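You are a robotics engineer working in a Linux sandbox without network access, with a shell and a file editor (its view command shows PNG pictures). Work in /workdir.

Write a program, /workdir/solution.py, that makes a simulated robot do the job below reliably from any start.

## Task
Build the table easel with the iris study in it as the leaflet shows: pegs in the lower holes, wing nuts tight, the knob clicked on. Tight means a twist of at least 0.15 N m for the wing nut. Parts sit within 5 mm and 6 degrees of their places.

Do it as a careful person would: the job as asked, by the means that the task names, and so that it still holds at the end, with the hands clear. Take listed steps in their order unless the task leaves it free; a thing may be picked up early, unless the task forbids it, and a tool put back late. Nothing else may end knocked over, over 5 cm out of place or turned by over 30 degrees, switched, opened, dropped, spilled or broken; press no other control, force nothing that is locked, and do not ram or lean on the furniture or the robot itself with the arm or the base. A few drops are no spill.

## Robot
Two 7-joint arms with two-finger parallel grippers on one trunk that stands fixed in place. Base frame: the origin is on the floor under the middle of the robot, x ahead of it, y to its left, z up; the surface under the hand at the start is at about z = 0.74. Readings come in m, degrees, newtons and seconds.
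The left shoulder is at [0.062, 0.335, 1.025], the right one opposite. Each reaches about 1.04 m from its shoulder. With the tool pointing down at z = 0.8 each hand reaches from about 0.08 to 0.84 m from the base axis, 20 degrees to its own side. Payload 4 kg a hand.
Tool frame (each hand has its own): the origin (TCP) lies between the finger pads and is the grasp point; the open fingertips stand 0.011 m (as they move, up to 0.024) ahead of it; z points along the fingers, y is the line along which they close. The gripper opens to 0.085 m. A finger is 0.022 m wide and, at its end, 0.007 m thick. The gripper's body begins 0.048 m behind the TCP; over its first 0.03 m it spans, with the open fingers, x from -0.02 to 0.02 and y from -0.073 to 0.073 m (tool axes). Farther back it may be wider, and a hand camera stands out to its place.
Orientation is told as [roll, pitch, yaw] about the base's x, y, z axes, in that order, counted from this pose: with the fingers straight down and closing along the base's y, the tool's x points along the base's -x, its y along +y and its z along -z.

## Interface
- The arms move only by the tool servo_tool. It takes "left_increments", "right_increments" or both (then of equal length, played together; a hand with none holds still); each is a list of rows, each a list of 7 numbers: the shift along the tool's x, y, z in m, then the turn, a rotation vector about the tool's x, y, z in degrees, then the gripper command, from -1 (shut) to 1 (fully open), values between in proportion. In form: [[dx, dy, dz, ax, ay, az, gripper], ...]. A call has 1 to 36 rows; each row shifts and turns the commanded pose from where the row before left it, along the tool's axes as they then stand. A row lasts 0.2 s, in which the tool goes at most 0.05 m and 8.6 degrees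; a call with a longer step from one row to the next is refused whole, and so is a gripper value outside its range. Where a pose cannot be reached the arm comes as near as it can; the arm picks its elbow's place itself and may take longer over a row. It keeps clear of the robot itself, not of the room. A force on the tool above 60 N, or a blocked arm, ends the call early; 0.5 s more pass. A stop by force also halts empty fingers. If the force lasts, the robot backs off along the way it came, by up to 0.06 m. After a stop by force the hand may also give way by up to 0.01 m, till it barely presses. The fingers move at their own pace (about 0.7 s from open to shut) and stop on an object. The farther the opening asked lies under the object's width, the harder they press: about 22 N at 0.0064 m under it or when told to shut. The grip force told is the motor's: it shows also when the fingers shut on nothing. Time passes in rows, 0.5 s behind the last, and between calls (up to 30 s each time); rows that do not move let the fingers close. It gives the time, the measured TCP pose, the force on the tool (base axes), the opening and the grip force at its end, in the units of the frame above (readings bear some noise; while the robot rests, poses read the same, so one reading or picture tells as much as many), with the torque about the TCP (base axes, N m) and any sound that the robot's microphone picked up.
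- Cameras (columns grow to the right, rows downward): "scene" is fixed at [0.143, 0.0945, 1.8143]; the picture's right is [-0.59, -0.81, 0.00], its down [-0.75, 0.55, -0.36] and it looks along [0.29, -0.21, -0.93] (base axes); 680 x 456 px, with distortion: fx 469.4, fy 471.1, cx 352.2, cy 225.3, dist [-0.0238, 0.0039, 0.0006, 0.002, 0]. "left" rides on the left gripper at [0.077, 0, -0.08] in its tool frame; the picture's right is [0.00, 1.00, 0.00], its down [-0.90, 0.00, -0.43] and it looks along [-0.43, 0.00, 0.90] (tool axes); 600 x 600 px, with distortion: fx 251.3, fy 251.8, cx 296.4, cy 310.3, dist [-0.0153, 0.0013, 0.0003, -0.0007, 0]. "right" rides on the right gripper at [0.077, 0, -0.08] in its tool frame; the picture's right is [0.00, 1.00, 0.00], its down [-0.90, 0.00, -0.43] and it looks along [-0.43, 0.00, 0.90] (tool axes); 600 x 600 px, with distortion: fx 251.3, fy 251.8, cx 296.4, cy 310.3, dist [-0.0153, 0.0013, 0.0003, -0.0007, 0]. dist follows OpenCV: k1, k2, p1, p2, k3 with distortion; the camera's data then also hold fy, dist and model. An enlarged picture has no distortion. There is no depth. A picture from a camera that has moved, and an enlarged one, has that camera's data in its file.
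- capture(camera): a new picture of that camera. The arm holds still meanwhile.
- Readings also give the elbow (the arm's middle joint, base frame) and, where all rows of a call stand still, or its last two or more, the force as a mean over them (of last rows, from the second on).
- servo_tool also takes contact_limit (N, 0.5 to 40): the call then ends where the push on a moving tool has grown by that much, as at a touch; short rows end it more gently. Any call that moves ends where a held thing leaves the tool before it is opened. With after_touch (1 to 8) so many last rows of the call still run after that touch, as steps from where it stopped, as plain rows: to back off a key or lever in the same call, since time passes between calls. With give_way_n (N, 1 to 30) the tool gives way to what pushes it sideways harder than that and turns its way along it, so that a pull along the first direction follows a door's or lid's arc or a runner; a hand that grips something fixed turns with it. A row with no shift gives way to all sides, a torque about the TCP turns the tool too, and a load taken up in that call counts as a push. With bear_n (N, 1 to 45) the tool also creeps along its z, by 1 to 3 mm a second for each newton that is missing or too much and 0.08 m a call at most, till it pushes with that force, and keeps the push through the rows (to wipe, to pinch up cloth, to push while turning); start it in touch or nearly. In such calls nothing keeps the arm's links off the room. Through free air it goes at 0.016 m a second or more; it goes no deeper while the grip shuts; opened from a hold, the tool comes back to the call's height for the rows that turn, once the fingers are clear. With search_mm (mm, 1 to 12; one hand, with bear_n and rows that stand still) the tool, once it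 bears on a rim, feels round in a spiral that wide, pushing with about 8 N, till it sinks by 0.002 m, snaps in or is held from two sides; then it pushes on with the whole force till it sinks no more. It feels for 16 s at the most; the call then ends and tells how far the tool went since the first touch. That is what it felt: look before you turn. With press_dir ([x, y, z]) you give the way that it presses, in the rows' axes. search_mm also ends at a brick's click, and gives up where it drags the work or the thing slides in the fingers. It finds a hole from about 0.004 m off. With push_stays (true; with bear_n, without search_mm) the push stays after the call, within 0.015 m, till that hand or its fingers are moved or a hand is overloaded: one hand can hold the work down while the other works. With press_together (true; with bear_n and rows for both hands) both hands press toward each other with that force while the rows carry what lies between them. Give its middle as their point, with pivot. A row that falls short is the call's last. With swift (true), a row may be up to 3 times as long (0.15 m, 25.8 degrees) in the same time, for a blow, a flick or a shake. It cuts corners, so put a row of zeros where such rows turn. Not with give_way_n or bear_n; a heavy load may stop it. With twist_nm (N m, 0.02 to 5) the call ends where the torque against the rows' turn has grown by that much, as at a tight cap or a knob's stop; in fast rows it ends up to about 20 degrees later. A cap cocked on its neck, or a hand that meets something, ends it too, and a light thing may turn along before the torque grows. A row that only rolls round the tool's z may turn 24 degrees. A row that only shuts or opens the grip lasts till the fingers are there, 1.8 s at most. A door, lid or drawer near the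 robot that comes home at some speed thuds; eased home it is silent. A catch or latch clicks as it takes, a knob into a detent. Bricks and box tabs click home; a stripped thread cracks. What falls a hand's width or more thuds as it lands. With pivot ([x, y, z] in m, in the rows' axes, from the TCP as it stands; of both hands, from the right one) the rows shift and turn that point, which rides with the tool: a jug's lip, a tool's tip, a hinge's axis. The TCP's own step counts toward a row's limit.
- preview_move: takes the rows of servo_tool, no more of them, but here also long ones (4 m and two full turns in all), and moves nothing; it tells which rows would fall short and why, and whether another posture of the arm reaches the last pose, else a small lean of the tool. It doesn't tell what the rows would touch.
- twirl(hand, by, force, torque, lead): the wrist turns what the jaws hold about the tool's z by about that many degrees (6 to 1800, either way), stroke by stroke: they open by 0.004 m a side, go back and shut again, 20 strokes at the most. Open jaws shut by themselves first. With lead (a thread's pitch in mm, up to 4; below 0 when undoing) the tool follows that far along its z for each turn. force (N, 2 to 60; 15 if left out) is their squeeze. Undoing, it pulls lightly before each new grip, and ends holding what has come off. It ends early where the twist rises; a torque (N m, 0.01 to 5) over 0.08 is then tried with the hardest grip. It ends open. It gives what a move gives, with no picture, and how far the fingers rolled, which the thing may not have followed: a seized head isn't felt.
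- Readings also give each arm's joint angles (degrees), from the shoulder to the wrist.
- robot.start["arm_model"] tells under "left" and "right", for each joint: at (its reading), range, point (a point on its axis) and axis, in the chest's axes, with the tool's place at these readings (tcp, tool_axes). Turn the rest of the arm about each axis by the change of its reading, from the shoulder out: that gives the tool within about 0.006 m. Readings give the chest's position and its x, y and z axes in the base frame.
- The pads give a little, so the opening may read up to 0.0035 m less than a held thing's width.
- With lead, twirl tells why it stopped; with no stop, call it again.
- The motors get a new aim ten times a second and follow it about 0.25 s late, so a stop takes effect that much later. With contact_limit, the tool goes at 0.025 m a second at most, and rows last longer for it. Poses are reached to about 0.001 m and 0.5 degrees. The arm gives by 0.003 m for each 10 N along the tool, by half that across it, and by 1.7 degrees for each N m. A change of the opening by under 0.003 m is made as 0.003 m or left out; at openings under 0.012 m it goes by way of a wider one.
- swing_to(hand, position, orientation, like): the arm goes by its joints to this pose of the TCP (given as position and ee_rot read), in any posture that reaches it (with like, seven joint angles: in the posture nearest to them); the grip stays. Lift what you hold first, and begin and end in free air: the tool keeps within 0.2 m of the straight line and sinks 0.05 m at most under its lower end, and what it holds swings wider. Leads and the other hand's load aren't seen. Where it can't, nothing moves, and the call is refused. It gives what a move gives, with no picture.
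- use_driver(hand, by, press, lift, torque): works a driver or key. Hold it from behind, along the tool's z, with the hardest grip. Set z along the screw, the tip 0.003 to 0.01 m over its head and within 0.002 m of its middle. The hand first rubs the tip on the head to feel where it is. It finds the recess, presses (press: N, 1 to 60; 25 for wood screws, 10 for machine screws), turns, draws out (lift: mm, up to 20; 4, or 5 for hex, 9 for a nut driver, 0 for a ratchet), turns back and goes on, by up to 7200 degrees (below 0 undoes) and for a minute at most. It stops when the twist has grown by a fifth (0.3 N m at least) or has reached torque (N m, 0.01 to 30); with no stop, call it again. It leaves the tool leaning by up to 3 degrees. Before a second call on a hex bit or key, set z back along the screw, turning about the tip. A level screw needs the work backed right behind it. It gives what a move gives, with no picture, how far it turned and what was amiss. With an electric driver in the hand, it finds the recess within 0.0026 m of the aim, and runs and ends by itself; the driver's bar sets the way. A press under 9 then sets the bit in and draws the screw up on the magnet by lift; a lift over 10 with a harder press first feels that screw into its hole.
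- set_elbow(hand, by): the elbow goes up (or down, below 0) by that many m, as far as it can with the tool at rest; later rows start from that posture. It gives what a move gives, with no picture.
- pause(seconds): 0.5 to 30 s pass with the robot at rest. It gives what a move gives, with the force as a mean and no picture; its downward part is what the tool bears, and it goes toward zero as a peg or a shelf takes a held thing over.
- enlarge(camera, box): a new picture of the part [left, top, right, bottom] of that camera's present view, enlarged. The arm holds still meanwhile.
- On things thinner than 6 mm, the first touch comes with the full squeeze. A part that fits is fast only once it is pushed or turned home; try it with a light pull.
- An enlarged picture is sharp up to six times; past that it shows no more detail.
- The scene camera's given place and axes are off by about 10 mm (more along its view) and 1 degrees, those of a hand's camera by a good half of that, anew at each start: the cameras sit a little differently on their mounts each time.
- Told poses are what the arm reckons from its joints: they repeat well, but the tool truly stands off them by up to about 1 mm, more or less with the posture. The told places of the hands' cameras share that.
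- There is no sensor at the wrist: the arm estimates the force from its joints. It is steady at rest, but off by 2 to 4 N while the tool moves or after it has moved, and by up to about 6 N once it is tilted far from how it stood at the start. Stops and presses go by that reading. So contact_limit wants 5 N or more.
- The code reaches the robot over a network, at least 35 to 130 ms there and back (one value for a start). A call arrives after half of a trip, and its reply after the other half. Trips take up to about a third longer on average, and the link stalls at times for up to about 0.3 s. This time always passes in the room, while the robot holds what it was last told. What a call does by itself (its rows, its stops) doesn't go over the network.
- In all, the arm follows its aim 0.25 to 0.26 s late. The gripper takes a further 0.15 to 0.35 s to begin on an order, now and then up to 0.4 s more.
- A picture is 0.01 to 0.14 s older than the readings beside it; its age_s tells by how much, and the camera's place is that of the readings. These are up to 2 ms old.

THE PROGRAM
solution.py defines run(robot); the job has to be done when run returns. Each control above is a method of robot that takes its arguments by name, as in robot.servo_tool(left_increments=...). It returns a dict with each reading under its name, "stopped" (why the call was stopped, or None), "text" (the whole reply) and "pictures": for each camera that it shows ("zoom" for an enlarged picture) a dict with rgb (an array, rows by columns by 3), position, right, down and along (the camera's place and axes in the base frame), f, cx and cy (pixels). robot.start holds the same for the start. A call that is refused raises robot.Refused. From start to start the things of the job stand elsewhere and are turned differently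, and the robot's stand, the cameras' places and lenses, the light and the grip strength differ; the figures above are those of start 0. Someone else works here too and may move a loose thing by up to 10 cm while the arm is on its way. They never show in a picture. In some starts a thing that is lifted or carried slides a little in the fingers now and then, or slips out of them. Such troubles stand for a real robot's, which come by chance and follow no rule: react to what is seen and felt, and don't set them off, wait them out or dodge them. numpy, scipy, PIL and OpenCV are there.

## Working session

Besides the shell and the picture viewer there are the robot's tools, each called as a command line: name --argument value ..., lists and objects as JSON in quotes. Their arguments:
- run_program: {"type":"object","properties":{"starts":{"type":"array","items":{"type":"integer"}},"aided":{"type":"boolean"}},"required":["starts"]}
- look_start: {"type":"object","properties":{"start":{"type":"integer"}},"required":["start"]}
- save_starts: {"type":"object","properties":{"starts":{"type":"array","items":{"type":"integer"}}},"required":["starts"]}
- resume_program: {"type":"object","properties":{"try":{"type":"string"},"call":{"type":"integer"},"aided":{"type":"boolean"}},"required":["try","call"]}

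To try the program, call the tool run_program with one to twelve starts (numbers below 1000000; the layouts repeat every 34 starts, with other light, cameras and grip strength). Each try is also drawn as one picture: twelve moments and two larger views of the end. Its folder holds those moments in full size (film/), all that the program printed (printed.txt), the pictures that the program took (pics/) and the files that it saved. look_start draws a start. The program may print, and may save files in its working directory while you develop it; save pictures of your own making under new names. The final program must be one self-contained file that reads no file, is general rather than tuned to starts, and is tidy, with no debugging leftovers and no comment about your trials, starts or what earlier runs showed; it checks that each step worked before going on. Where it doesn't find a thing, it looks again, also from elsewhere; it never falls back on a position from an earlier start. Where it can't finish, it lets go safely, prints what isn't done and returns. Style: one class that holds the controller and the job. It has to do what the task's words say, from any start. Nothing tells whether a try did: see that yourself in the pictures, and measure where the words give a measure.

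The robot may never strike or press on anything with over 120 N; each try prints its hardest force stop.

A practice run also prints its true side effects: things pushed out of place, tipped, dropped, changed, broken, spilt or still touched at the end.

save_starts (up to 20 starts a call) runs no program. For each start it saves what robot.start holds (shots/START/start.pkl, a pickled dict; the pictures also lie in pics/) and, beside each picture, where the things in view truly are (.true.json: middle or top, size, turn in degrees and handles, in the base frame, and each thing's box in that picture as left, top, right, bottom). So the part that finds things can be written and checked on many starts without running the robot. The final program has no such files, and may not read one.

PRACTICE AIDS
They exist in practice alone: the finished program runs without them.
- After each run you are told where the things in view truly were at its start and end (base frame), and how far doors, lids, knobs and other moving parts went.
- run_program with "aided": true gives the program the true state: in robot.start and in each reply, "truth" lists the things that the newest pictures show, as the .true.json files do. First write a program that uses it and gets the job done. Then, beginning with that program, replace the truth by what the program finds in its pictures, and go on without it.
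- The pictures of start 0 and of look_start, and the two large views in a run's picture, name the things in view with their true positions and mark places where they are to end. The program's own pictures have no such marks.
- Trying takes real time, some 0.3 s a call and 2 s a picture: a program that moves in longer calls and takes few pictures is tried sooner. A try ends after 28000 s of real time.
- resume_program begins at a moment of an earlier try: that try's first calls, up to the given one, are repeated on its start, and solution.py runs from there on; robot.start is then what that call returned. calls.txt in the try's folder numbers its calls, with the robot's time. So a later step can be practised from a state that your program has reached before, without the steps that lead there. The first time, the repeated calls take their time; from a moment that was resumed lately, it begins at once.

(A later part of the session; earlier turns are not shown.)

```bash
cd /workdir; cat src/a_geom.py src/c_vision.py src/d_parts.py
```

```text
"""Builds the table easel with the iris study in it, step by step as the leaflet shows.

Every part is known by its shape. The shapes are fitted to the pictures to tell where the
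parts lie, how they sit in the fingers and where they have to go. Poses are 4 x 4 matrices,
lengths are in metres (in the drawings of the parts in millimetres), angles in degrees.
"""
import itertools
import re
from types import SimpleNamespace as Record

import cv2
import numpy as np
from scipy import ndimage
from scipy.spatial.transform import Rotation

MM = 0.001
UP = np.array([0.0, 0.0, 1.0])


# ---------------------------------------------------------------- poses

def unit(v):
    v = np.asarray(v, float)
    return v / np.maximum(np.linalg.norm(v, axis=-1, keepdims=True), 1e-12)


def frame(rotation=None, position=(0, 0, 0)):
    pose = np.eye(4)
    if rotation is not None:
        pose[:3, :3] = rotation
    pose[:3, 3] = position
    return pose


def shift(x=0.0, y=0.0, z=0.0):
    return frame(None, (x, y, z))


def turn(axis, angle):
    axis = np.eye(3)['xyz'.index(axis)] if isinstance(axis, str) else unit(axis)
    return frame(cv2.Rodrigues(axis * np.radians(angle))[0])


def nudge(six):
    """The pose of a small shift and a rotation vector (radians)."""
    return frame(cv2.Rodrigues(np.asarray(six[3:], float))[0], six[:3])


def inverse(pose):
    return frame(pose[:3, :3].T, -pose[:3, :3].T @ pose[:3, 3])


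def rigid(pose):
    """The pose, rid of rounding errors."""
    return frame(Rotation.from_matrix(pose[:3, :3]).as_matrix(), pose[:3, 3])


def apply(pose, points):
    return np.asarray(points, float) @ pose[:3, :3].T + pose[:3, 3]


def rotation_vector(rotation):
    return Rotation.from_matrix(rotation).as_rotvec()


def apart(a, b):
    """Distance and angle between two poses."""
    return (float(np.linalg.norm(a[:3, 3] - b[:3, 3])),
            float(np.degrees(np.linalg.norm(rotation_vector(a[:3, :3].T @ b[:3, :3])))))


def between(a, b, share):
    spin = rotation_vector(a[:3, :3].T @ b[:3, :3]) * share
    return frame(a[:3, :3] @ cv2.Rodrigues(spin)[0], a[:3, 3] + share * (b[:3, 3] - a[:3, 3]))


def moved(pose, offset):
    return frame(pose[:3, :3], pose[:3, 3] + offset)


def about(point, motion):
    """The motion, carried out about a point."""
    return shift(*point) @ motion @ shift(*(-np.asarray(point)))


def heading(v):
    return float(np.degrees(np.arctan2(v[1], v[0])))


def unrolled(pose, like):
    """The pose, turned about its own z to be nearest to the other."""
    return pose @ turn('z', heading((inverse(pose) @ like)[:3, 0]))


FINGERS_DOWN = np.diag([-1.0, 1.0, -1.0])


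def pose_from_reading(position, angles):
    return frame(Rotation.from_euler('xyz', angles, degrees=True).as_matrix() @ FINGERS_DOWN, position)


def angles_of(pose):
    m = pose[:3, :3] @ FINGERS_DOWN
    pitch = np.arctan2(-m[2, 0], np.hypot(m[0, 0], m[1, 0]))
    if np.hypot(m[0, 0], m[1, 0]) < 1e-6:
        return np.degrees([0.0, pitch, np.arctan2(-m[0, 1], m[1, 1])]).tolist()
    return np.degrees([np.arctan2(m[2, 1], m[2, 2]), pitch, np.arctan2(m[1, 0], m[0, 0])]).tolist()


# ---------------------------------------------------------------- shapes

def block(x, y, z):
    """A box by its extents in mm; a single number is a width about the middle."""
    return np.array([(-e / 2, e / 2) if np.isscalar(e) else e for e in (x, y, z)], float) * MM


def carve(blocks, cuts):
    """The solid boxes and the edges (start, end, two face normals, convex) of blocks less cuts."""
    grid = [np.unique(np.round([b[a] for b in (*blocks, *cuts)], 9)) for a in range(3)]
    middles = np.stack(np.meshgrid(*[(g[1:] + g[:-1]) / 2 for g in grid], indexing='ij'), -1)
    filled = np.zeros(middles.shape[:3], bool)
    for group, value in ((blocks, True), (cuts, False)):
        for b in group:
            filled[((middles > b[:, 0]) & (middles < b[:, 1])).all(-1)] = value
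    edges = []
    for a in range(3):
        b, c = (a + 1) % 3, (a + 2) % 3
        cells = np.pad(filled.transpose(a, b, c), ((0, 0), (1, 1), (1, 1)))
        for j, k in itertools.product(range(len(grid[b])), range(len(grid[c]))):
            at = 0
            for quad, run in itertools.groupby(tuple(q.ravel()) for q in cells[:, j:j + 2, k:k + 2]):
                length = len(list(run))
                if sum(quad) % 2:
                    convex = sum(quad) == 1
                    odd = np.array(divmod(quad.index(convex), 2)) * 2 - 1
                    ends = np.zeros((2, 3))
                    ends[:, a], ends[:, b], ends[:, c] = grid[a][[at, at + length]], grid[b][j], grid[c][k]
                    sign = -1 if convex else 1
                    edges.append((*ends, sign * odd[0] * np.eye(3)[b], sign * odd[1] * np.eye(3)[c], convex))
                at += length
    solids, left = [], filled.copy()
    while left.any():
        low = np.argwhere(left)[0]
        high = low + 1
        for a, grow in itertools.product((2, 1, 0), (1, -1)):
            while True:
                trial = np.array([low, high])
                trial[int(grow > 0), a] += grow
                if trial.min() < 0 or trial[1, a] > filled.shape[a] or not filled[tuple(map(slice, *trial))].all():
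                    break
                low, high = trial
        left[tuple(map(slice, low, high))] = False
        solids.append([(grid[a][low[a]], grid[a][high[a]]) for a in range(3)])
    return [np.array(s) for s in solids], edges


def ring(centre, axis, radius, cap, hole=False, convex=True, sides=32):
    """The edges of a circle (mm) about an axis; cap tells which way its flat face looks."""
    e = np.roll(np.eye(3), -axis, 0)
    angles = np.arange(2 * sides + 1) * np.pi / sides
    out = np.cos(angles)[:, None] * e[1] + np.sin(angles)[:, None] * e[2]
    points = (np.array(centre) + out * radius / np.cos(np.pi / sides)) * MM
    return [(points[i], points[i + 2], cap * e[0], out[i + 1] * (-1 if hole else 1), convex)
            for i in range(0, 2 * sides, 2)]


def plate(outline, thickness):
    """The edges of a counter-clockwise outline in the x-z plane (mm) that is so thick along y."""
    edges = []
    for (x0, z0), (x1, z1) in zip(outline, outline[1:]):
        out = unit([z1 - z0, 0, x0 - x1])
        for side in (-1, 1):
            y = side * thickness / 2
            edges.append((np.array([x0, y, z0]) * MM, np.array([x1, y, z1]) * MM, np.array([0, side, 0]), out, True))
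    return edges


def shape(blocks=(), cuts=(), rods=(), lines=(), extra=(), fillet=0.0, contours=()):
    """A shape of carved blocks, upright rods (x, y, from z, to z, radius), more edges and more boxes.

    contours are edges so round that they only show as a part of the outline.
    """
    solids, edges = carve(blocks, cuts) if blocks else ([], [])
    radii = [fillet * MM * e[4] for e in edges] + [0.0] * (len(lines) + len(contours))
    edges = [*edges, *lines, *contours]
    rods = np.array(rods, float).reshape(-1, 5) * MM
    around = [np.array([(x - r, x + r), (y - r, y + r), (z0, z1)]) for x, y, z0, z1, r in rods]
    inside = [b.mean(1, keepdims=True) + (b - b.mean(1, keepdims=True)) * [[0.72], [0.72], [1]] for b in around]
    hull = np.array([*blocks, *around, *extra])
    start, end, first, second, convex = (np.array([e[i] for e in edges]) for i in range(5))
    bounds = np.stack([hull[:, :, 0].min(0), hull[:, :, 1].max(0)], 1)
    return Record(start=start, end=end, first=first.astype(float), second=second.astype(float), convex=convex,
                  radius=np.array(radii), rods=rods, solids=np.array(solids + inside), hull=hull,
                  body=np.array([*solids, *around, *extra]),
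                  sharp=np.arange(len(edges)) < len(edges) - len(contours), bounds=bounds, middle=bounds.mean(1))


def corners(box):
    return np.array(list(itertools.product(*box)))


# ---------------------------------------------------------------- pictures

def make_view(picture, camera):
    """A picture without distortion, with its camera's told pose."""
    image = picture['rgb']
    f, centre = float(picture['f']), np.array([picture['cx'], picture['cy']], float)
    if picture.get('dist') is not None:
        lens = np.array([[f, 0, centre[0]], [0, picture.get('fy', f), centre[1]], [0, 0, 1]])
        ideal = np.array([[f, 0, centre[0]], [0, f, centre[1]], [0, 0, 1]])
        image = cv2.undistort(image, lens, np.asarray(picture['dist'], float), None, ideal)
    axes = np.stack([picture['right'], picture['down'], picture['along']], 1)
    told = frame(Rotation.from_matrix(axes).as_matrix(), picture['position'])
    return Record(camera=camera, image=image, f=f, centre=centre, told=told, pose=told,
                  size=np.array(image.shape[1::-1]), blockers=[], maps={})


def pixels(view, seen):
    """Pixels of points that are given in the camera's frame."""
    return view.centre + view.f * seen[..., :2] / np.maximum(seen[..., 2:], 1e-3)


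def project(view, points):
    return pixels(view, apply(inverse(view.pose), points))


def on_plane(view, uv, height):
    uv = np.asarray(uv, float)
    rays = np.concatenate([(uv - view.centre) / view.f, np.ones(uv.shape[:-1] + (1,))], -1) @ view.pose[:3, :3].T
    return view.pose[:3, 3] + rays * ((height - view.pose[2, 3]) / np.minimum(rays[..., 2:], -1e-6))


def hidden(points, eye, boxes, slack):
    """Whether any of the boxes, made smaller by slack, lies between each point and the eye."""
    if not len(boxes) or not len(points):
        return np.zeros(len(points), bool)
    way = eye - points
    way = np.where(np.abs(way) < 1e-9, 1e-9, way)[:, None]
    a = (boxes[:, :, 0] + slack - points[:, None]) / way
    b = (boxes[:, :, 1] - slack - points[:, None]) / way
    enter, leave = np.minimum(a, b).max(2), np.maximum(a, b).min(2)
    return ((enter < leave) & (leave > 0) & (enter < 1)).any(1)


def edge_table(form, eye):
    """The shape's edges and the outlines of its rods as seen from the eye, fillets allowed for."""
    start, end, first, second = form.start, form.end, form.first, form.second
    sight = unit(eye - (start + end) / 2)
    a, b = (first * sight).sum(1), (second * sight).sum(1)
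    facing = np.where(form.convex, np.maximum(a, b) > 0.03, np.minimum(a, b) > 0.03)
    outline = form.convex & (np.minimum(a, b) <= 0)
    facing &= form.sharp | outline
    out = unit(np.cross(end - start, sight))
    out *= np.sign((out * (first + second)).sum(1))[:, None]
    offset = form.radius[:, None] * (np.where(outline[:, None], out, unit(first + second)) - first - second)
    start, end = start + offset, end + offset
    for x, y, z0, z1, radius in form.rods:
        to = (eye - (x, y, 0)) * (1, 1, 0)
        near = min(radius / max(np.linalg.norm(to), 1e-6), 1.0)
        for side in (-1, 1):
            normal = near * unit(to) + side * np.sqrt(1 - near ** 2) * np.cross(UP, unit(to))
            start = np.vstack([start, (x, y, z0) + radius * normal])
            end = np.vstack([end, (x, y, z1) + radius * normal])
            facing, outline, out = np.append(facing, near < 0.5), np.append(outline, True), np.vstack([out, normal])
    return start, end, facing, outline, out


def edge_samples(view, form, pose, others=(), gap=7.0):
    """Points on the edges of a shape that the view shows; others are (boxes, pose, slack) in the way."""
    to_camera = inverse(view.pose) @ pose
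    eye = inverse(to_camera)[:3, 3]
    start, end, facing, outline, out = edge_table(form, eye)
    depth = np.maximum(np.minimum(apply(to_camera, start)[:, 2], apply(to_camera, end)[:, 2]), 0.05)
    across = np.linalg.norm(np.cross(end - start, unit(eye - (start + end) / 2)), axis=1)
    spread = np.cumsum(np.minimum(view.f * across / depth / gap, 150) * facing)
    count = np.diff(np.floor(spread + 0.5), prepend=0).astype(int)
    edge = np.repeat(np.arange(len(start)), count)
    share = (np.arange(len(edge)) - np.repeat(np.cumsum(count) - count, count) + 0.5) / np.maximum(count[edge], 1)
    points = start[edge] + share[:, None] * (end - start)[edge]
    seen = apply(to_camera, points)
    uv = pixels(view, seen)
    keep = (seen[:, 2] > 0.02) & (uv > 4).all(1) & (uv < view.size - 5).all(1)
    keep[keep] = ~hidden(points[keep] + 0.0015 * unit(eye - points[keep]), eye, form.solids,
                         0.0001 + 0.4 * form.radius.max())
    for boxes, place, slack in (*others, *view.blockers):
        into = inverse(place) @ pose
        keep[keep] = ~hidden(apply(into, points[keep]), apply(into, eye), boxes, slack)
    edge, points, uv = edge[keep], points[keep], uv[keep]
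    along = unit(pixels(view, apply(to_camera, points + 1e-4 * unit(end - start)[edge])) - uv)
    normal = along[:, ::-1] * (1, -1)
    normal *= np.where(((pixels(view, apply(to_camera, points + 1e-4 * out[edge])) - uv) * normal).sum(1) < 0,
                       -1, 1)[:, None]
    return Record(points=points, uv=uv, normal=normal, edge=edge, share=share[keep], outline=outline[edge])


def slopes(view):
    """The picture's gradients along its columns and rows, with the dark tones stretched."""
    if not hasattr(view, 'slopes'):
        image = cv2.GaussianBlur(view.image.astype(np.float32), (0, 0), 0.7)
        image = 255 * ((image + 12) / 267) ** 0.75
        view.slopes = [cv2.Scharr(image, cv2.CV_32F, *d, scale=1 / 32) for d in ((1, 0), (0, 1))]
    return view.slopes


def edge_profiles(view, samples, reach):
    """How strong an edge the picture shows at each step across each sample."""
    steps = np.arange(-reach - 1, reach + 2)
    along = samples.normal[:, ::-1] * (-1, 1)
    total = np.zeros((2, len(along), len(steps), 3), np.float32)
    for side in (-1.5, 0, 1.5):
        at = ((samples.uv + side * along)[:, None] + steps[:, None] * samples.normal[:, None]).astype(np.float32)
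        for k, slope in enumerate(slopes(view)):
            total[k] += cv2.remap(slope, at[..., 0], at[..., 1], cv2.INTER_LINEAR) / 3
    across, lengthwise = (np.linalg.norm(total[0] * d[:, None, :1] + total[1] * d[:, None, 1:], axis=2)
                          for d in (samples.normal, along))
    return steps, across, lengthwise


def edge_matches(view, samples, reach, keep=3):
    """For each sample the offsets and strengths of the best picture edges within reach pixels."""
    steps, across, lengthwise = edge_profiles(view, samples, reach)
    before, here, after = across[:, :-2], across[:, 1:-1], across[:, 2:]
    peak = (here > before) & (here >= after) & (here > 2.5) & (here > 2 * lengthwise[:, 1:-1])
    offset = steps[1:-1] + 0.5 * (before - after) / np.minimum(before - 2 * here + after, -1e-6) * peak
    strength = peak * here / (here + 8)
    best = np.argsort(-strength * np.exp(-0.5 * (offset / reach) ** 2), 1)[:, :keep]
    return np.take_along_axis(offset, best, 1), np.take_along_axis(strength, best, 1)


def fit(arrange, spread, reaches, others, start=None):
    """Fits numbers with the given spreads (or covariance), so that the shapes' edges lie on the pictures' edges.

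    arrange(numbers) lists (key, view, camera pose, shape, pose). reaches are the search widths,
< truncated lines 334-358 >
...   offset, strength = edge_matches(view, samples, int(np.ceil(reach)))
            rows.append(row)
            offsets.append(offset)
            strengths.append(strength)
            weights.append(1 / (1 + np.bincount(samples.edge)[samples.edge] / 8))
            owners.append(np.full(len(row), i))
        if not rows:
            support = [(0, 0.0)] * len(sights)
            break
        rows, offsets, strengths, weights, owners = map(np.concatenate, (rows, offsets, strengths, weights, owners))
        step = np.zeros(len(spread))
        for width in np.maximum(reach * np.array([0.6, 0.45, 0.35, 0.25, 0.2, 0.2]), 0.7):
            miss = offsets - (rows @ step)[:, None]
            belief = strengths / (1 + (miss / width) ** 2) ** 2
            pick = belief.argmax(1)[:, None]
            weight = weights * np.take_along_axis(belief, pick, 1)[:, 0] / width ** 2
            information = rows.T @ (rows * weight[:, None]) + np.eye(len(spread))
            step = np.linalg.solve(information, rows.T @ (weight * np.take_along_axis(offsets, pick, 1)[:, 0]) - numbers)
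        numbers = numbers + step
        found = ((np.abs(offsets - (rows @ step)[:, None]) < 1.5) & (strengths > 0)).any(1)
        support = [(int((owners == i).sum()), float(found[owners == i].mean()) if (owners == i).any() else 0.0)
                   for i in range(len(sights))]
    cover = spread @ np.linalg.inv(information) @ spread.T
    count = sum(n for n, _ in support)
    return Record(numbers=spread @ numbers, cover=cover, error=np.sqrt(np.diag(cover)), support=support, count=count,
                  share=sum(n * s for n, s in support) / max(count, 1))


# ---------------------------------------------------------------- the parts

def pair(make):
    """What make gives for the left and for the right side, in one list."""
    return [thing for side in (-1, 1) for thing in make(side)]


def bores(radius, height):
    return pair(lambda s: ring((70 * s, 0, 0), 2, radius, -1, True) + ring((70 * s, 0, height), 2, radius, 1, True))


def slot(floor=-1):
    return block(25, 11, (floor, 60))


def kind(form, tone, rests, grips, turns=1, heavy=False):
    """A kind of part.

    rests names the axes that may point up as it lies loose, the usual one first. grips lists the
    closing axis and the block between the pads, with 'round' where they touch it along a line only.
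    Turned about its z by a turns-th of a circle, it is the same.
    """
    ups = {'z': np.eye(4), '-z': turn('x', 180), 'y': turn('x', 90), '-y': turn('x', -90),
           'x': turn('y', -90), '-x': turn('y', 90)}
    lying = []
    for name in rests.split():
        outline = apply(ups[name], corners(form.bounds))
        lying.append(shift(*-outline.mean(0)[:2], -outline[:, 2].min()) @ ups[name])
    return Record(form=form, tone=tone, rests=lying, layings=[(rest, np.eye(4)) for rest in lying], grips=grips,
                  heavy=heavy, grasps=None,
                  small=np.ptp(form.bounds, axis=1).max() < 0.04,
                  alike=np.array([turn('z', 360 * i / turns) for i in range(turns)]))


WING = [(6.5, 1.65), (11.9, 4.1), (16.8, 12.9), (15.9, 17.8), (11.3, 17.8), (6.2, 10.1)]
KINDS = {
    'sole': kind(shape([block(210, 50, (0, 28))],
                       [slot(8)] + pair(lambda s: [block((70 * s - 15.5, 70 * s + 15.5), 60, (12, 40))])),
                 'dark', 'z -z y', [('y', block(100, 50, (0, 28))), ('z', block(100, 50, (0, 28)))], 2, heavy=True),
    'foot': kind(shape([block(30, (-85, 75), (0, 20)), block(30, 72, (0, 52))],
                       [block(40, 51, (-1, 12)), block(19, 19, (-1, 60))], [(0, -66, 20, 32.5, 4)],
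                       ring((0, -66, 33.5), 2, 3.3, 1) + ring((0, -66, 20), 2, 4, 1, convex=False), fillet=0.6),
                 'light', 'z x -x -z', [('x', block(30, 72, (12, 52))), ('y', block(30, 72, (20, 52)))]),
    'upright': kind(shape([block(18, 18, (0, 178))], [], [(0, 0, 178, 201, 3)],
                          pair(lambda s: ring((0, 9 * s, 58), 1, 4.4, s, True) + ring((0, 9 * s, 86), 1, 4.4, s, True))
                          + ring((0, 0, 201), 2, 2, 1), fillet=0.3),
                    'light', '-y x', [('x', block(18, 18, (0, 178))), ('y', block(18, 18, (0, 178)))], 2),
    'peg': kind(shape(rods=[(0, 0, 0, 19, 7), (0, 0, -16, 0, 4)], extra=[block(4, 4, (-17, 20))],
                      lines=ring((0, 0, 0), 2, 7, -1) + ring((0, 0, 20), 2, 6, 1) + ring((0, 0, -17), 2, 3, -1)),
                'dark', 'y -z', [('x', block(14, 14, (0, 19)), 'round')], 12),
    'trough': kind(shape([block(176, 34, (0, 16))], [block(116, 24, (5, 30))], lines=bores(4.6, 16), fillet=0.3),
                   'light', 'z -z y', [('y', block(176, 34, (0, 16))), ('z', block(176, 34, (0, 16)))], 2),
    'ledge': kind(shape([block(190, (-40, 18), (0, 16))], [slot(), block(108, (-28, -14.4), (5, 30))]
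                        + pair(lambda s: [block((70 * s - 9.5, 70 * s + 9.5), 19, 60)]), fillet=0.3),
                  'light', 'z -z y -y', [('y', block(190, (-40, 18), (0, 16))), ('z', block(190, (-40, 18), (0, 16)))]),
    'rail': kind(shape([block(176, 28.5, (0, 12))], [slot()], lines=bores(3.87, 12), fillet=0.3),
                 'light', 'z y', [('y', block(176, 28.5, (0, 12))), ('z', block(176, 28.5, (0, 12)))], 2),
    'nut': kind(shape(rods=[(0, 0, 0, 9.15, 6.5)],
                      extra=pair(lambda s: [block(sorted((6.5 * s, 12.8 * s)), 2.5, (3, 12)),
                                            block(sorted((10.2 * s, 16.9 * s)), 2.5, (9, 17.8))]),
                      lines=ring((0, 0, 0), 2, 6.5, -1) + ring((0, 0, 9.15), 2, 6.5, 1)
                      + pair(lambda s: plate([(s * x, z) for x, z in WING][::s], 2.5))),
                'brass', 'y z', [], 2),
    'mast': kind(shape([block(24, 10, (0, 248))], [], [(0, 0, 248, 257, 3)], ring((0, 0, 257), 2, 2.5, 1), fillet=0.7),
                 'light', 'x y', [('y', block(24, 10, (0, 248))), ('x', block(24, 10, (0, 248)))], 2),
    'study': kind(shape([block(100, 12, (0, 147))], fillet=0.3),
                  'paper', 'z -y y x -x', [('y', block(100, 12, (121, 147)))]),
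    'clamp': kind(shape([block(52, (-35, 12), (0, 18))], [block(25.5, 11.5, 60), block(60, (-28.6, -13.5), (-1, 5))],
                        fillet=0.7),
                  'light', 'z -z y -y x -x', [('x', block(52, (-35, 12), (0, 18))), ('y', block(52, (-35, 12), (0, 18))),
                                              ('z', block(52, (-35, 12), (0, 18)))]),
    'knob': kind(shape(rods=[(0, 0, 0, 13, 11)], extra=[block(8, 8, (0, 16))],
                       lines=ring((0, 0, 0), 2, 11, -1), contours=ring((0, 0, 13), 2, 11, 1)),
                 'dark', 'z -z y', [('x', block(22, 22, (0, 13)), 'round')], 12),
}
FINGER_ROOM = 0.007
WEAK = 3.5

# Let go on its side, a wing nut may tip onto its wings. From a lean it rights itself on its base.
NUT_PITCH = 31
KINDS['nut'].rests.append(KINDS['nut'].rests[0] @ about((0, -0.0065, 0.00915), turn('x', NUT_PITCH)))
KINDS['nut'].layings = [(KINDS['nut'].rests[1], about((0, -0.0065 * side, 0), turn('x', 32 * side)))
                        for side in (0, 1, -1)] + KINDS['nut'].layings[:1]

# A round part that stands on its wrong end is let go at a lean, so that it falls on its side.
KINDS['peg'].layings.append((KINDS['peg'].rests[0], about((0, -0.007, 0.019), turn('x', 30))))
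KINDS['knob'].layings.append((KINDS['knob'].rests[2], about((0, -0.011, 0.013), turn('x', 18))))


def block_pinches(sort):
    """Yields the pinches of a part's grips: the pose of the fingertips' middle, the width and the cost."""
    for name, box, *touch in sort.grips:
        closing = 'xyz'.index(name)
        short, long = sorted({0, 1, 2} - {closing}, key=lambda a: box[a, 1] - box[a, 0])
        if touch:
            short, long = 1 - closing, 2
        size = box[:, 1] - box[:, 0]
        spots = np.tile(box.mean(1), (int(size[long] / 0.002) + 1, 1 if touch else int(size[short] / 0.002) + 1, 1))
        spots[..., long] += np.linspace(-0.48, 0.48, spots.shape[0])[:, None] * size[long]
        spots[..., short] += 0 if touch else np.linspace(-0.45, 0.45, spots.shape[1]) * size[short]
        spots = spots.reshape(-1, 3)
        full = min(len(spots), 11 if touch else 110)
        pace, brim = np.clip(size[long] / 8, 0.0015, 0.012), 0.003 if touch else 1e-9
        for angle in np.radians(np.arange(0, 360, 15)):
            z = np.cos(angle) * np.eye(3)[long] + np.sin(angle) * np.eye(3)[short]
            rotation = np.stack([np.cross(np.eye(3)[closing], z), np.eye(3)[closing], z], 1)
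            depths = [np.sign(z[short]) * (size[short] / 2 - spare - 0.011 * abs(z[long]))
                      for spare in (0.0022, 0.006, 0.013, 0.022)] if abs(z[short]) > 0.01 else [0.0]
            for depth, along in itertools.product(depths, np.arange(-size[long] / 2 - 0.006, size[long] / 2 + 0.01, pace)):
                tip = box.mean(1) + depth * np.eye(3)[short] + along * np.eye(3)[long]
                seen = (spots - tip) @ rotation
                held = np.clip(np.min([0.011 - np.abs(seen[:, 0]), -seen[:, 2], seen[:, 2] + 0.034], 0) / brim, 0, 1)
                if held.sum() >= (3.5 if touch else 0.45 * min(full, 60)):
                    lever = np.linalg.norm(np.delete(held @ spots / held.sum() - sort.form.middle, closing))
                    yield (frame(rotation, tip), size[closing],
                           2 * (1 - min(held.sum() / full, 1)) + (lever / (0.012 if sort.heavy else 0.09)) ** 2)


def corner_pinches(mouth, gap):
    """Yields the leaning pinches that dip a corner of the pads into a gap, with its mouth's y along the closing."""
    for lean in np.radians([30, 45, 60, -30, -45, -60]):
        depth = min((gap - 0.0032) * abs(np.sin(2 * lean)) / 2, 0.0058)
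        yield (mouth @ shift(-depth / np.tan(2 * lean), 0, -depth) @ turn('y', -np.degrees(lean))
               @ shift(0.011 * np.sign(lean)) @ frame(FINGERS_DOWN))


def wall_pinches(x, y, z, gap, width):
    """Yields the pinches, lengthwise, from a gap in a part's top; they serve where a plain one is out of reach."""
    for side in (-1, 1):
        for pinch in corner_pinches(shift(side * x * MM, y * MM, z * MM) @ turn('z', 90), gap * MM):
            yield pinch, width * MM, WEAK


def nut_pinches():
    """Yields the pinches of a wing nut: its boss from above or by its faces, and its wing tips."""
    yield frame(FINGERS_DOWN, (0, 0, 0.0027)), 0.013, 0.0
    for side in (0, 180):
        tips = turn('z', side) @ frame([[0, 1, 0], [0, 0, -1], [-1, 0, 0]], (0, 0, 0.0135))
        for (pitch, depth, cost), lean in itertools.product(((0, 0.0056, 0), (NUT_PITCH, 0.0024, 1.5)), range(-45, 46, 15)):
            margin = depth / (np.cos(np.radians(lean)) + abs(np.sin(np.radians(lean))))
            yield (tips @ turn('y', lean - pitch) @ shift(np.sign(lean) * (0.011 - margin), 0, margin), 0.034,
                   cost + (lean / 30) ** 2)
        for pinch in corner_pinches(turn('z', side) @ shift(0, 0.00125, 0.0046) @ turn('x', -90), 0.0118):
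            yield pinch, 0.0092, WEAK


def grasps_of(sort):
    """All the ways to pinch a kind of part: tool poses in its frame, widths, the hand's boxes and costs."""
    if sort.grasps is not None:
        return sort.grasps
    special = {'nut': nut_pinches(), 'ledge': wall_pinches(74.5, -21.2, 16, 13.6, 41),
               'sole': wall_pinches(33.5, 0, 28, 11, 42)}
    pinches = [*block_pinches(sort), *(pinch for name in special if KINDS[name] is sort for pinch in special[name])]
    found = [(pinch @ shift(0, 0, -fingertip(width)) @ turn('z', flip), width, cost)
             for pinch, width, cost in pinches for flip in (0, 180)]
    tools, widths, costs = map(np.array, zip(*found))
    boxes = np.array([hand_boxes(w, FINGER_ROOM) for w in np.unique(widths)])[np.unique(widths, return_inverse=True)[1]]
    fine = (costs < 4) & (clearance(placed(boxes, tools), placed(sort.form.body, np.eye(4))[0], 0.001) > -0.0003)
    fine = np.nonzero(fine)[0][np.argsort(costs[fine], kind='stable')]
    copies = sort.alike[:max(len(sort.alike) // 2, 1)]
    index = np.repeat(fine, len(copies))
    sort.grasps = Record(tool=(copies @ tools[fine, None]).reshape(-1, 4, 4), width=widths[index],
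                         boxes=boxes[index], cost=costs[index])
    return sort.grasps


def step(name, seat, mates, leads, sights=(), stands=np.eye(4), slack=5.0):
    """A step of the leaflet, in the sole's frame and in mm.

    mates are the earlier steps whose parts take this one, each with the point where it enters. leads
    are the offsets that the part passes, counted back from its seat; sights its points that have to be seen.
    Within the slack of its seat, nothing is left that the part could catch on.
    """
    return Record(name=name, seat=shift(*np.array(seat) * MM) @ stands, leads=np.array(leads) * MM, slack=slack * MM,
                  mates=[(number, np.array(point) * MM) for number, point in mates], sights=np.array(sights) * MM)


SIDES = ((0, -70), (1, 70))
LEAFLET = (
    [step('sole', (0, 0, 0), [], [(0, 0, 70)])]
    + [step('foot', (x, 0, 0), [(0, (x, 0, 28))], [(0, 0, 22), (0, 0, 50)]) for _, x in SIDES]
    + [step('upright', (x, 0, 12), [(1 + i, (x, 0, 52))], [(0, 0, 46), (0, 0, 66)], [(0, 0, 0), (0, 0, -20)])
       for i, x in SIDES]
    + [step('peg', (x, -9, 70), [(3 + i, (x, -9, 70))], [(0, -23, 0), (0, -45, 0)], [(0, 0, -25)], turn('x', 90), 2.5)
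       for i, x in SIDES]
    + [step('trough', (0, -66, 20), [(1 + i, (x, -66, 33)) for i, x in SIDES], [(0, 0, 19), (0, -15, 45)]),
       step('ledge', (0, 0, 77), [(3 + i, (x, 0, 190)) for i, x in SIDES], [(0, 0, 142), (0, 0, 162)]),
       step('rail', (0, 0, 190), [(3 + i, (x, 0, 213)) for i, x in SIDES], [(0, 0, 29), (0, 0, 49)])]
    + [step('nut', (x, 0, 207.8), [(3 + i, (x, 0, 213))], [(0, 0, 12), (0, 0, 35)], slack=2.6) for i, x in SIDES]
    + [step('mast', (0, 0, 8), [(9, (0, 0, 202))], [(0, 0, 200), (0, 0, 220)], [(0, 0, 0), (0, 0, -20)]),
       step('study', (0, -21.2, 82), [(8, (0, -21.2, 93))], [(0, 0, 17), (0, -40, 35)]),
       step('clamp', (0, 0, 224), [(12, (0, 0, 256))], [(0, 0, 47), (0, 0, 67)], slack=2.6),
       step('knob', (0, 0, 256), [(12, (0, 0, 265))], [(0, 0, 15), (0, 0, 35)])])
LEDGE, RAIL, STUDY = 8, 9, 13
PEGS = slice(5, 7)
PEG_CHECKS = (11, 12, 16)

# How far a part may be off its seat: along x, y and z in mm, and about them in degrees.
PLAY = {'sole': (1.5, 1.5, 0.8, 0.15, 0.15, 0.6), 'foot': (0.35, 0.35, 0.05, 0, 0, 0.5),
        'upright': (0.5, 0.5, 0.1, 0.4, 0.4, 1.5), 'peg': (1, 1, 1, 0, 0, 0), 'trough': (0.7, 0.7, 0.2, 0, 0, 0.4),
        'ledge': (1, 1, 0.5, 0.7, 0.4, 0.5), 'rail': (1.5, 1.5, 0.2, 0.3, 0.2, 0.6), 'nut': (1, 1, 0.5, 0, 0, 5),
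        'mast': (0.5, 0.5, 0.1, 0.3, 0.3, 2), 'study': (3, 0.6, 0.5, 1, 0.3, 0.6), 'clamp': (1.5, 1.5, 1, 2, 1, 1.5),
        'knob': (1.5, 1.5, 1, 0, 0, 0)}
```

```bash
cd /workdir; cat src/e_find.py src/m_class.py src/p_look.py
```

```text
# ---------------------------------------------------------------- finding things in a picture

TONES = {'light': 0.15, 'dark': -0.3, 'brass': 0.0, 'paper': 0.8}
BOARD = shape([block(420, (0, 3), (0, 297))])
BOARD_LEAN = turn('x', -30)
BLOSSOMS = np.array([(-21.5, -6, 87), (4.5, -6, 115), (26.5, -6, 76)]) * MM


def silhouette(view, things):
    """The pixels that the things, each (boxes, pose, slack), cover."""
    mask = np.zeros(view.size[::-1], np.uint8)
    for boxes, pose, slack in things:
        for box in boxes:
            seen = apply(inverse(view.pose) @ pose, corners(np.linspace(box[:, 0] + slack, box[:, 1] - slack, 4, axis=1)))
            uv = np.clip(pixels(view, seen[seen[:, 2] > 0.01]), -1e4, 1e4)
            if len(uv) > 2:
                cv2.fillConvexPoly(mask, cv2.convexHull(uv.round().astype(np.int32)), 1)
    return mask > 0


def tone_map(view, tone, covered=()):
    """How much each pixel looks like this stuff rather than the grey table: its warmth and a share of its brightness."""
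    image = cv2.GaussianBlur(view.image.astype(np.float32), (0, 0), 0.7) + 8
    tones = np.log(image[..., 0] / image[..., 2]) + TONES[tone] * np.log(image.mean(2))
    return np.where(silhouette(view, [*view.blockers, *covered]), np.nan, tones)


def foreground(view, tone, covered, height):
    """From 0 where a pixel shows the bare table to 1 where it shows such stuff; NaN where it is covered."""
    tones = tone_map(view, tone, covered)
    width = int(0.1 * view.f / np.linalg.norm(on_plane(view, view.centre, height) - view.pose[:3, 3])) + 9
    smooth = cv2.medianBlur(np.nan_to_num(tones, nan=9), 5)
    bare = np.minimum(ndimage.grey_opening(smooth, width), np.percentile(smooth, 15) + 0.3)
    return np.clip((tones - bare - 0.12) / 0.28, 0, 1)


def violet(view):
    """From 0 to 1, how much each pixel looks like an iris; NaN where it is covered."""
    if 'violet' not in view.maps:
        tones = np.log(cv2.GaussianBlur(view.image.astype(np.float32), (0, 0), 0.7) + 8) @ np.float32((0.5, -1, 0.5))
        tones = np.clip((tones - np.median(tones) - 0.06) / 0.15, 0, 1)
        view.maps['violet'] = np.where(silhouette(view, view.blockers), np.nan, tones)
    return view.maps['violet']


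def look_up(view, image, seen):
    """The image's values at points that are given in the camera's frame; NaN outside of it."""
    uv = pixels(view, seen).astype(np.float32).reshape(-1, 2)
    rows = np.resize(uv, (len(uv) // 1000 + 1, 1000, 2))
    values = cv2.remap(np.asarray(image, np.float32), rows, None, cv2.INTER_NEAREST, borderValue=np.nan)
    return values.ravel()[:len(uv)].reshape(seen.shape[:-1])


def probes(points, sides):
    """Sets of two points on a thing and two beside it, in an order that goes round its sides; each side weighs alike."""
    sides = np.array(sides)
    counts = np.bincount(sides)[sides]
    rank = np.array([(sides[:i] == side).sum() for i, side in enumerate(sides)])
    order = np.argsort(rank, kind='stable')
    return Record(points=np.array(points)[order], weights=1 / counts[order] / len(set(sides)))


def outline_of(sort, pose):
    """The probes round a part that lies in this pose."""
    upward = np.abs(pose[2, :3]).argmax()
    across = np.delete(np.arange(3), upward)
    boxes = sort.form.hull[:, [*across, upward]]
    boxes = boxes[np.ptp(boxes[:, :2], axis=2).min(1) > 0.0061]
    points, sides = [], []
    for (side, (axis, end)), box in itertools.product(enumerate(itertools.product((0, 1), (0, 1))), boxes):
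        count = int(np.ptp(box[1 - axis]) / 0.022) + 2
        for share in 0.5 + ((0.25 + 0.618 * np.arange(count)) % 1 - 0.5) * (1 - 1 / count):
            rim, out = np.zeros(2), np.eye(2)[axis] * (2 * end - 1)
            rim[axis], rim[1 - axis] = box[axis, end], box[1 - axis, 0] + share * np.ptp(box[1 - axis])
            inner, outer = rim - (0.002 if sort.small else 0.003) * out, rim + 0.0035 * out
            under, beside = (boxes[((p > boxes[:, :2, 0] - 0.001) & (p < boxes[:, :2, 1] + 0.001)).all(1)]
                             for p in (inner, outer))
            if not len(beside):
                low, top = under[:, 2, 0].min(), under[:, 2, 1].max()
                points.append([(*inner, top - 0.003), (*inner, low + 0.003), (*outer, top), (*outer, low)])
                sides.append(side)
    return probes(apply(pose, np.array(points)[..., np.argsort([*across, upward])]), sides)


def blossom_outline(pose):
    """The probes round the three irises on a study in this pose."""
    outs = [(np.cos(angle), 0, 1.25 * np.sin(angle)) for angle in np.radians([90, 0, 180, 270, 45, 225, 135, 315])]
    points = [blossom + np.outer([0.001, 0.006, 0.02, 0.02], out) for out in outs for blossom in BLOSSOMS]
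    return probes(apply(pose, np.array(points)), [0, 1, 2] * len(outs))


def flipped(sort, pose):
    """The pose of a lying part, turned end for end within its outline."""
    points = apply(inverse(pose), outline_of(sort, pose).points).reshape(-1, 3)
    return about(apply(pose, (points.min(0) + points.max(0)) / 2), turn('z', 180)) @ pose


def lookalikes(sort, pose):
    """The pose of a lying part, and the others with much the same outline: rolled, turned over or end for end."""
    rests, poses = sorted(sort.rests, key=lambda rest: -rest[2, :3] @ pose[2, :3]), []
    for rest in rests:
        facing, other = rest[2, :3] @ rests[0][2, :3], pose @ inverse(rests[0]) @ rest
        for each in [other] * bool(facing > 0.75) if sort.small else [other, flipped(sort, other)] * bool(abs(facing) > 0.75):
            if all(apart(each @ alike, known)[1] > 10 for known in poses for alike in sort.alike):
                poses.append(each)
    angles = [90] if sort is KINDS['upright'] else range(30, 180, 30) if sort is KINDS['nut'] and pose[2, 2] > 0.9 else []
    return poses + [each @ turn('z', angle) for each in poses for angle in angles]


def bored(view, pose):
    """Counts the holes that a view shows on an upright where this pose has them, less the places that belie it."""
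    verdict, light = 0.0, np.where(silhouette(view, view.blockers), np.nan, cv2.blur(view.image[..., 0], (3, 3)))
    for angle in range(0, 360, 90):
        face = inverse(view.pose) @ pose @ turn('z', angle) @ shift(0, 0.009)
        line = look_up(view, light, apply(face, np.outer(np.arange(178) * MM, UP)))
        for middle in (58, 86) if -unit(face[:3, 3] + 0.07 * face[:3, 2]) @ face[:3, 1] > 0.45 else ():
            around = line[middle - 13:middle + 14]
            if np.isfinite(around).all():
                dark = around[8:-8].min() < 0.6 * min(np.median(around[:5]), np.median(around[-5:]))
                verdict += (1 if dark else -0.5) * (-1 if angle % 180 else 1)
    return verdict


def painted(view, pose):
    """Above 0 if the view shows the irises on the front of the study or none on its back; below 0 the other way round."""
    facing = unit(apply(inverse(pose), view.pose[:3, 3]) - BLOSSOMS.mean(0))[1]
    contrast, sight = stands_out(view, violet(view), blossom_outline(pose @ turn('z', 180 * (facing > 0))))
    return -facing * np.clip(contrast / 0.2 - 1, -0.5, 1) if abs(facing) > 0.15 and sight > 0.7 else 0.0


def board_outline():
    """The probes round the leaflet."""
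    points, sides = [], []
    for side, out in enumerate(np.array([(0, 0, -1), (-1, 0, 0), (1, 0, 0), (0, 0, 1)])):
        for share in (np.arange(9) * 0.618 + 0.5) % 1 * 1.8 - 0.9:
            rim = BOARD.middle + (out + share * out[::-1]) * np.ptp(BOARD.bounds, axis=1) / 2
            points.append(apply(BOARD_LEAN, rim + np.array([[-0.012], [-0.012], [0.014], [0.014]]) * out))
            sides.append(side)
    return probes(points, sides)


def contrasts(values):
    """How well each probe stands out, up to 1; NaN where it is out of sight."""
    inner = np.fmin(values[..., 0], values[..., 1])
    return np.clip(inner - np.fmin(values[..., 2], values[..., 3]), -0.5, 1)


def stands_out(view, stuff, outline):
    """How well a thing's outline shows in a map of its stuff, and the share of it that is in sight."""
    found = contrasts(look_up(view, stuff, apply(inverse(view.pose), outline.points)))
    sight = outline.weights @ np.isfinite(found)
    return float(outline.weights @ np.nan_to_num(found) / max(sight, 1e-6)), float(sight)


def best_places(view, stuff, outline, spots, yaws, count):
    """The poses, at the spots and headings, in which a thing's outline shows best in a map of its stuff, with scores."""
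    to_camera = inverse(view.pose)
    turns = np.array([turn('z', yaw) for yaw in yaws])
    offsets = np.einsum('ij,njk,pqk->pnqi', to_camera[:3, :3], turns[:, :3, :3], outline.points).astype(np.float32)
    origins = apply(to_camera, spots).astype(np.float32)
    filled = sum(np.nan_to_num(look_up(view, stuff, origins[:, None] + offset[:, 0]), nan=0.6) for offset in offsets[:6])
    spot, yaw = np.divmod(np.argsort(-filled, None)[:max(filled.size // 6, 5000)], len(yaws))
    scores = np.zeros(len(spot))
    for k, (offset, weight) in enumerate(zip(offsets, outline.weights)):
        scores += weight * np.nan_to_num(contrasts(look_up(view, stuff, origins[spot, None] + offset[yaw])))
        if k % 4 == 3 or k == len(offsets) - 1:
            best = np.argsort(-scores)[:max(len(scores) // 5, 3000)]
            spot, yaw, scores = spot[best], yaw[best], scores[best]
    places = []
    while len(scores) and len(places) < count:
        turned = (yaws[yaw] - yaws[yaw[0]] + 180) % 360 - 180
        near = (np.linalg.norm(spots[spot] - spots[spot[0]], axis=1) < 0.015) & (np.abs(turned) < 40)
        good = near & (scores > scores[0] - 0.03)
        places.append((shift(*spots[spot[good]].mean(0)) @ turn('z', yaws[yaw[0]] + turned[good].mean()), float(scores[0])))
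        spot, yaw, scores = spot[~near], yaw[~near], scores[~near]
    return places


def plane_grid(middle, radius, pace):
    """A square of points round a point, at its height."""
    steps = np.arange(-int(radius / pace), int(radius / pace) + 1) * pace
    return middle + np.stack([*np.meshgrid(steps, steps, indexing='ij'), np.zeros((len(steps),) * 2)], -1)


def table_corner(view, middle, yaws, pace=0.005):
    """The pose of the table's front left corner, x toward the back, and how long its two edges were seen.

    They are the lines, at one of the headings, along which the grey top meets the warm floor.
    """
    points = plane_grid(middle, 0.9, pace)
    warmth = look_up(view, tone_map(view, 'brass'), apply(inverse(view.pose), points))
    grey = np.nanpercentile(warmth[np.linalg.norm(points - middle, axis=2) < 0.3], 30)
    bare = np.where(np.isnan(warmth), np.nan, ndimage.grey_opening(np.nan_to_num(warmth - grey, nan=-9), 9))
    half, best = len(points) // 2, (0.0, np.eye(4), (0.0, 0.0))

    def votes(inside, outside):
        return np.nan_to_num(np.clip((outside - inside) / 0.4 - 0.5, 0, 1) * (np.abs(inside) < 0.4))

    for yaw in yaws:
        turned = cv2.warpAffine(bare, cv2.getRotationMatrix2D((half, half), -yaw, 1), bare.shape,
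                                flags=cv2.INTER_NEAREST, borderValue=np.nan)
        fronts = ndimage.uniform_filter1d(votes(turned[4:half], turned[:half - 4]).sum(1), 3)
        front = fronts.argmax() + 2
        lefts = ndimage.uniform_filter1d(votes(turned[front:, half:-4], turned[front:, half + 4:]).sum(0), 3)
        corner = shift(*middle) @ turn('z', yaw) @ shift((front - half) * pace, (lefts.argmax() + 2) * pace)
        best = max(best, (fronts.max() + lefts.max(), corner, (fronts.max() * pace, lefts.max() * pace)),
                   key=lambda entry: entry[0])
    return best[1:]


# ---------------------------------------------------------------- the job

class Trouble(Exception):
    """A step went amiss and has to be thought out anew."""


def first_of(things):
    return next(filter(None, things), None)


def slant_cost(tools, unlike=()):
    """What it costs to look with the tool in each of these poses; it has to be turned well away from those unlike."""
    alike = [any(apart(tool, pose)[1] < 80 for pose in unlike) for tool in tools]
    return np.where(alike, np.inf, np.degrees(np.arccos(np.clip(-tools[:, 2, 2], -1, 1))) / 25)


WIDE_OPEN = 0.085
LIFT = 0.07
FLOOR_ROOM = 0.0007
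GRAZE = 0.0025
TOUCH = 6.0
PATIENCE = 45
OUT_OF_REACH = 'its way is out of reach'
HANDY = np.array([0.47, -0.05])
CAMERA = frame(Rotation.from_matrix([[0, -0.902, -0.431], [1, 0, 0], [0, -0.431, 0.902]]).as_matrix(), (0.077, 0, -0.08))
CAMERA_PLAY = (2, 2, 2, 0.3, 0.3, 0.3)
EASEL_ROOM = np.array([block(214, 54, (0, 28)), block(180, (-88, 78), (0, 52))])
RACK = block(72, 52, (-6, 13))
RACK_FLOOR = 0.006
CHEST = block((-150, 155), 920, (780, 905))
POLE = block(80, 80, (905, 1900))

# The places beside its measured middle where a seat may truly lie.
OFFSETS = plane_grid(np.zeros(3), 0.00301, 0.0001)[..., :2]

# How high, in mm, the ledge's two holes are over the uprights' tops: at first, with one end in, and with both.
LEDGE_SLANTS = ((3, 10), (-5, 3), (-9, -4.5))

# A foot that catches above this height is off along the sole; one that catches below it, across the sole.
NOTCH_CATCH = 0.0142

# The pads turn a wing nut as paddles, one on each wing; their squeeze times 0.055 m is the twist.
PADDLE_OPENING = 0.017
CLEAR_OF_WINGS = 0.044
PADDLE_HEIGHT = 0.2045
TIGHT_SQUEEZE = 4.8
TIGHT_HEIGHT = 0.202
KNOB_TOP = 0.273

# A fingertip that pushes a peg home rises from a dip, to lift the peg's head, to a point past its end; all in mm.
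PEG_DIPS = (8, 6, 4.5, 2.5)
PEG_PAST = (0, 2, 2)


class EaselBuilder:
    """Drives the robot and builds the easel.

    parts lists the parts in the order of the leaflet; the first so many that are done stand in
    the easel, whose frame is the site. A part that has to be looked for has no pose.
    """

    def __init__(self, robot):
        self.robot, self.reply = robot, robot.start
        chest = np.array(robot.start['chest position'])
        self.hands = [Record(name=name, arm=make_arm(robot.start['arm_model'][name], chest), opening=WIDE_OPEN,
                             load=None, hold=None, width=0.0, origin=None, escape=[], mount=np.eye(4), doubt=1.0,
                             pictures=0) for name in ('left', 'right')]
        for hand in self.hands:
            hand.aim = self.tool(hand)
            hand.lens = make_view(robot.start['pictures'][hand.name], hand.name)
            hand.camera = inverse(hand.aim) @ hand.lens.told
        self.scene = make_view(robot.start['pictures']['scene'], 'scene')
        self.scene_mount = np.eye(4)
        self.height = 0.74
        self.middle = on_plane(self.scene, self.scene.centre, self.height)
        head = block(140, 140, 140) + self.scene.told[:3, 3, None]
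        self.fixtures = {'robot': placed(np.array([CHEST, POLE, head]), np.eye(4))[0]}
        self.table = self.site = self.reserved = self.cover = None
        self.parts = [Record(name=step.name, sort=KINDS[step.name], pose=None, last=self.middle, shunned=[],
                             hemmed=(None, False), room=np.zeros((0, 5, 3)), layings=0, shoves=0, fast=step.name not in ('nut', 'knob')) for step in LEAFLET]
        self.done, self.mirages, self.ghosts = 0, [], []
        self.clicked, self.unsure, self.spent = False, None, [0] * (len(LEAFLET) + 1)
        self.random = np.random.default_rng(1)

    def built(self):
        return self.parts[:self.done]

    def loose(self):
        return [part for part in self.parts[self.done:] if part.pose is not None]

    def missing(self):
        return [part for part in self.parts if part.pose is None]

    def number(self, part):
        return next(i for i, each in enumerate(self.parts) if each is part)

    @staticmethod
    def centre(part):
        return apply(part.pose, part.sort.form.middle)

    def lose(self, part):
        """Takes a part for missing; till the next search is over, the arms keep out of where it stood on the table."""
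        if part.pose is not None:
            hull = hull_at(part.sort, part.pose)
            self.ghosts += [hull] * bool(lowest(hull[None])[0] < self.height + 0.01)
            part.last, part.pose, part.layings = self.centre(part), None, 0

    def disbelieve(self, part):
        """Takes a part for lost; whatever looks like it in the same place counts for less from now on."""
        self.mirages.append((part.name, self.centre(part)))
        self.lose(part)

    # ------------------------------------------------------------ measuring in pictures

    def picture(self, hand, points=None, margin=12):
        """A new view from a hand's camera (from the scene camera for no hand), enlarged round the points."""
        lens = hand.lens if hand else self.scene
        mount = hand.mount if hand else self.scene_mount
        lens.pose = (self.tool(hand) @ hand.camera if hand else lens.told) @ mount
        size = lens.size
        if points is not None:
            uv = np.clip(project(lens, points), 0, size - 1)
            share = float(np.clip(((np.ptp(uv, axis=0) + 2 * margin) / size).max(), 1 / 5, 1))
        if points is None or share > 0.9:
            view = make_view(self.call('capture', camera=lens.camera)['pictures'][lens.camera], lens.camera)
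        else:
            low = np.clip((uv.min(0) + uv.max(0) - share * size) / 2, 0, size * (1 - share))
            box = np.concatenate([low, low + share * size]).astype(int).tolist()
            view = make_view(self.call('enlarge', camera=lens.camera, box=box)['pictures']['zoom'], lens.camera)
        view.hand, view.pose = hand, view.told @ mount
        if hand:
            hand.pictures += 1
            hand.camera = between(hand.camera, inverse(self.tool(hand)) @ view.told, 1 / hand.pictures)
            view.tool = view.told @ inverse(hand.camera)
        view.blockers = [(CHEST[None], np.eye(4), 0.0)]
        for each in self.hands:
            boxes = hand_boxes(float(self.reading(each, 'opening')))
            view.blockers += ([(boxes[:9], self.tool(each), 0.0)] if each is hand
                              else as_blockers(self.arm_boxes(each), -0.008))
        return view

    def adjust(self, views, groups, reach, cover=None, without=None):
        """Fits groups of parts to the views; each group is (parts, pivot, spreads in mm and degrees).

        The result tells the new poses, and for each part how many samples were in sight and matched.
        reach is how far off, in metres, the parts may appear at first. Where the easel is among the
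        parts, it also tells how the other views lie to the first.
        """
        parts = list({id(part): part for members, _, _ in groups for part in members}.values())
        astray = len(views) - 1 if self.done and any(part is self.parts[0] for part in parts) else 0
        spreads = np.array([spread for _, _, spread in groups] + [CAMERA_PLAY] * astray) * ([MM] * 3 + [np.pi / 180] * 3)
        free, starts = spreads > 0, [view.pose for view in views]
        pivots = [(pivot, inverse(pivot)) for _, pivot, _ in groups]
        poses, eyes = {}, list(starts)

        def arrange(numbers):
            sixes = np.zeros(spreads.shape)
            sixes[free] = numbers
            poses.update({id(part): part.pose for part in parts})
            for (members, _, _), (pivot, back), six in list(zip(groups, pivots, sixes))[::-1]:
                motion = pivot @ nudge(six) @ back
                poses.update({id(part): motion @ poses[id(part)] for part in members})
            eyes[1:1 + astray] = [start @ nudge(six) for start, six in zip(starts[1:], sixes[len(groups):])]
            return [(part, view, eye, part.sort.form, poses[id(part)]) for view, eye in zip(views, eyes) for part in parts]

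        def others(part, _):
            return [(each.sort.form.solids, poses.get(id(each), each.pose), -0.0004) for each in self.parts
                    if each is not part and each is not without and each.pose is not None
                    and np.linalg.norm(each.pose[:3, 3] - part.pose[:3, 3]) < 0.35]

        near = np.median([np.linalg.norm(self.centre(part) - starts[0][:3, 3]) for part in parts])
        widest = float(np.clip(reach * views[0].f / near, 3, 30))
        prior, count = np.diag(spreads[free] ** 2), free[:len(groups)].sum()
        prior[:count, :count] += 0 if cover is None else cover
        result = fit(arrange, prior, [r for r in (widest, widest / 2, widest / 4) if r > 3] + [3, 2], others)
        sights = arrange(result.numbers)
        for view, start in zip(views, starts):
            view.pose = start
        result.poses, result.eyes = {key: rigid(pose) for key, pose in poses.items()}, list(zip(views, eyes))
        result.score, result.cover = result.count * (result.share - 0.4), result.cover[:count, :count]
        result.seen = {id(part): (0, 0.0) for part in parts}
        for (part, *_), (count, share) in zip(sights, result.support):
            before = result.seen[id(part)]
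            result.seen[id(part)] = (before[0] + count, (before[0] * before[1] + count * share) / max(before[0] + count, 1))
        return result

    def accept(self, result):
        """Takes over the poses that a fit has found."""
        for part in self.parts:
            part.pose = result.poses.get(id(part), part.pose)
        for view, eye in result.eyes:
            view.pose = eye
        if self.done:
            self.site = self.parts[0].pose

    def refit(self, views, parts, pivot, spread, starts, reach):
        """Fits a rigid group of parts from where it is thought to be and from other starts, and keeps what fits best."""
        homes, best = [part.pose for part in parts], None
        for start in [np.eye(4), *starts]:
            for part, home in zip(parts, homes):
                part.pose = pivot @ start @ inverse(pivot) @ home
            result = self.adjust(views, [(parts, pivot @ start, spread)], reach)
            if best is None or result.score > best.score + 3 + 0.1 * abs(best.score):
                best = result
        self.accept(best)
        return best

    def find_easel(self, view, point):
        """Fits the easel to a view; it may have been shoved a little, or turned about a point."""
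        for far in (1, 2, 3):
            starts = [start for side in (-far, far)
                      for start in (shift(x=0.005 * side), shift(y=0.005 * side), turn('z', 3.3 * side))]
            result = self.refit([view], self.built(), frame(self.site[:3, :3], point), (3, 3, 1, 0, 0, 2), starts, 0.005)
            if result.count <= 40 or result.share > 0.65:
                return
        if result.share < 0.4:
            raise Trouble('the easel is not where it was')
```

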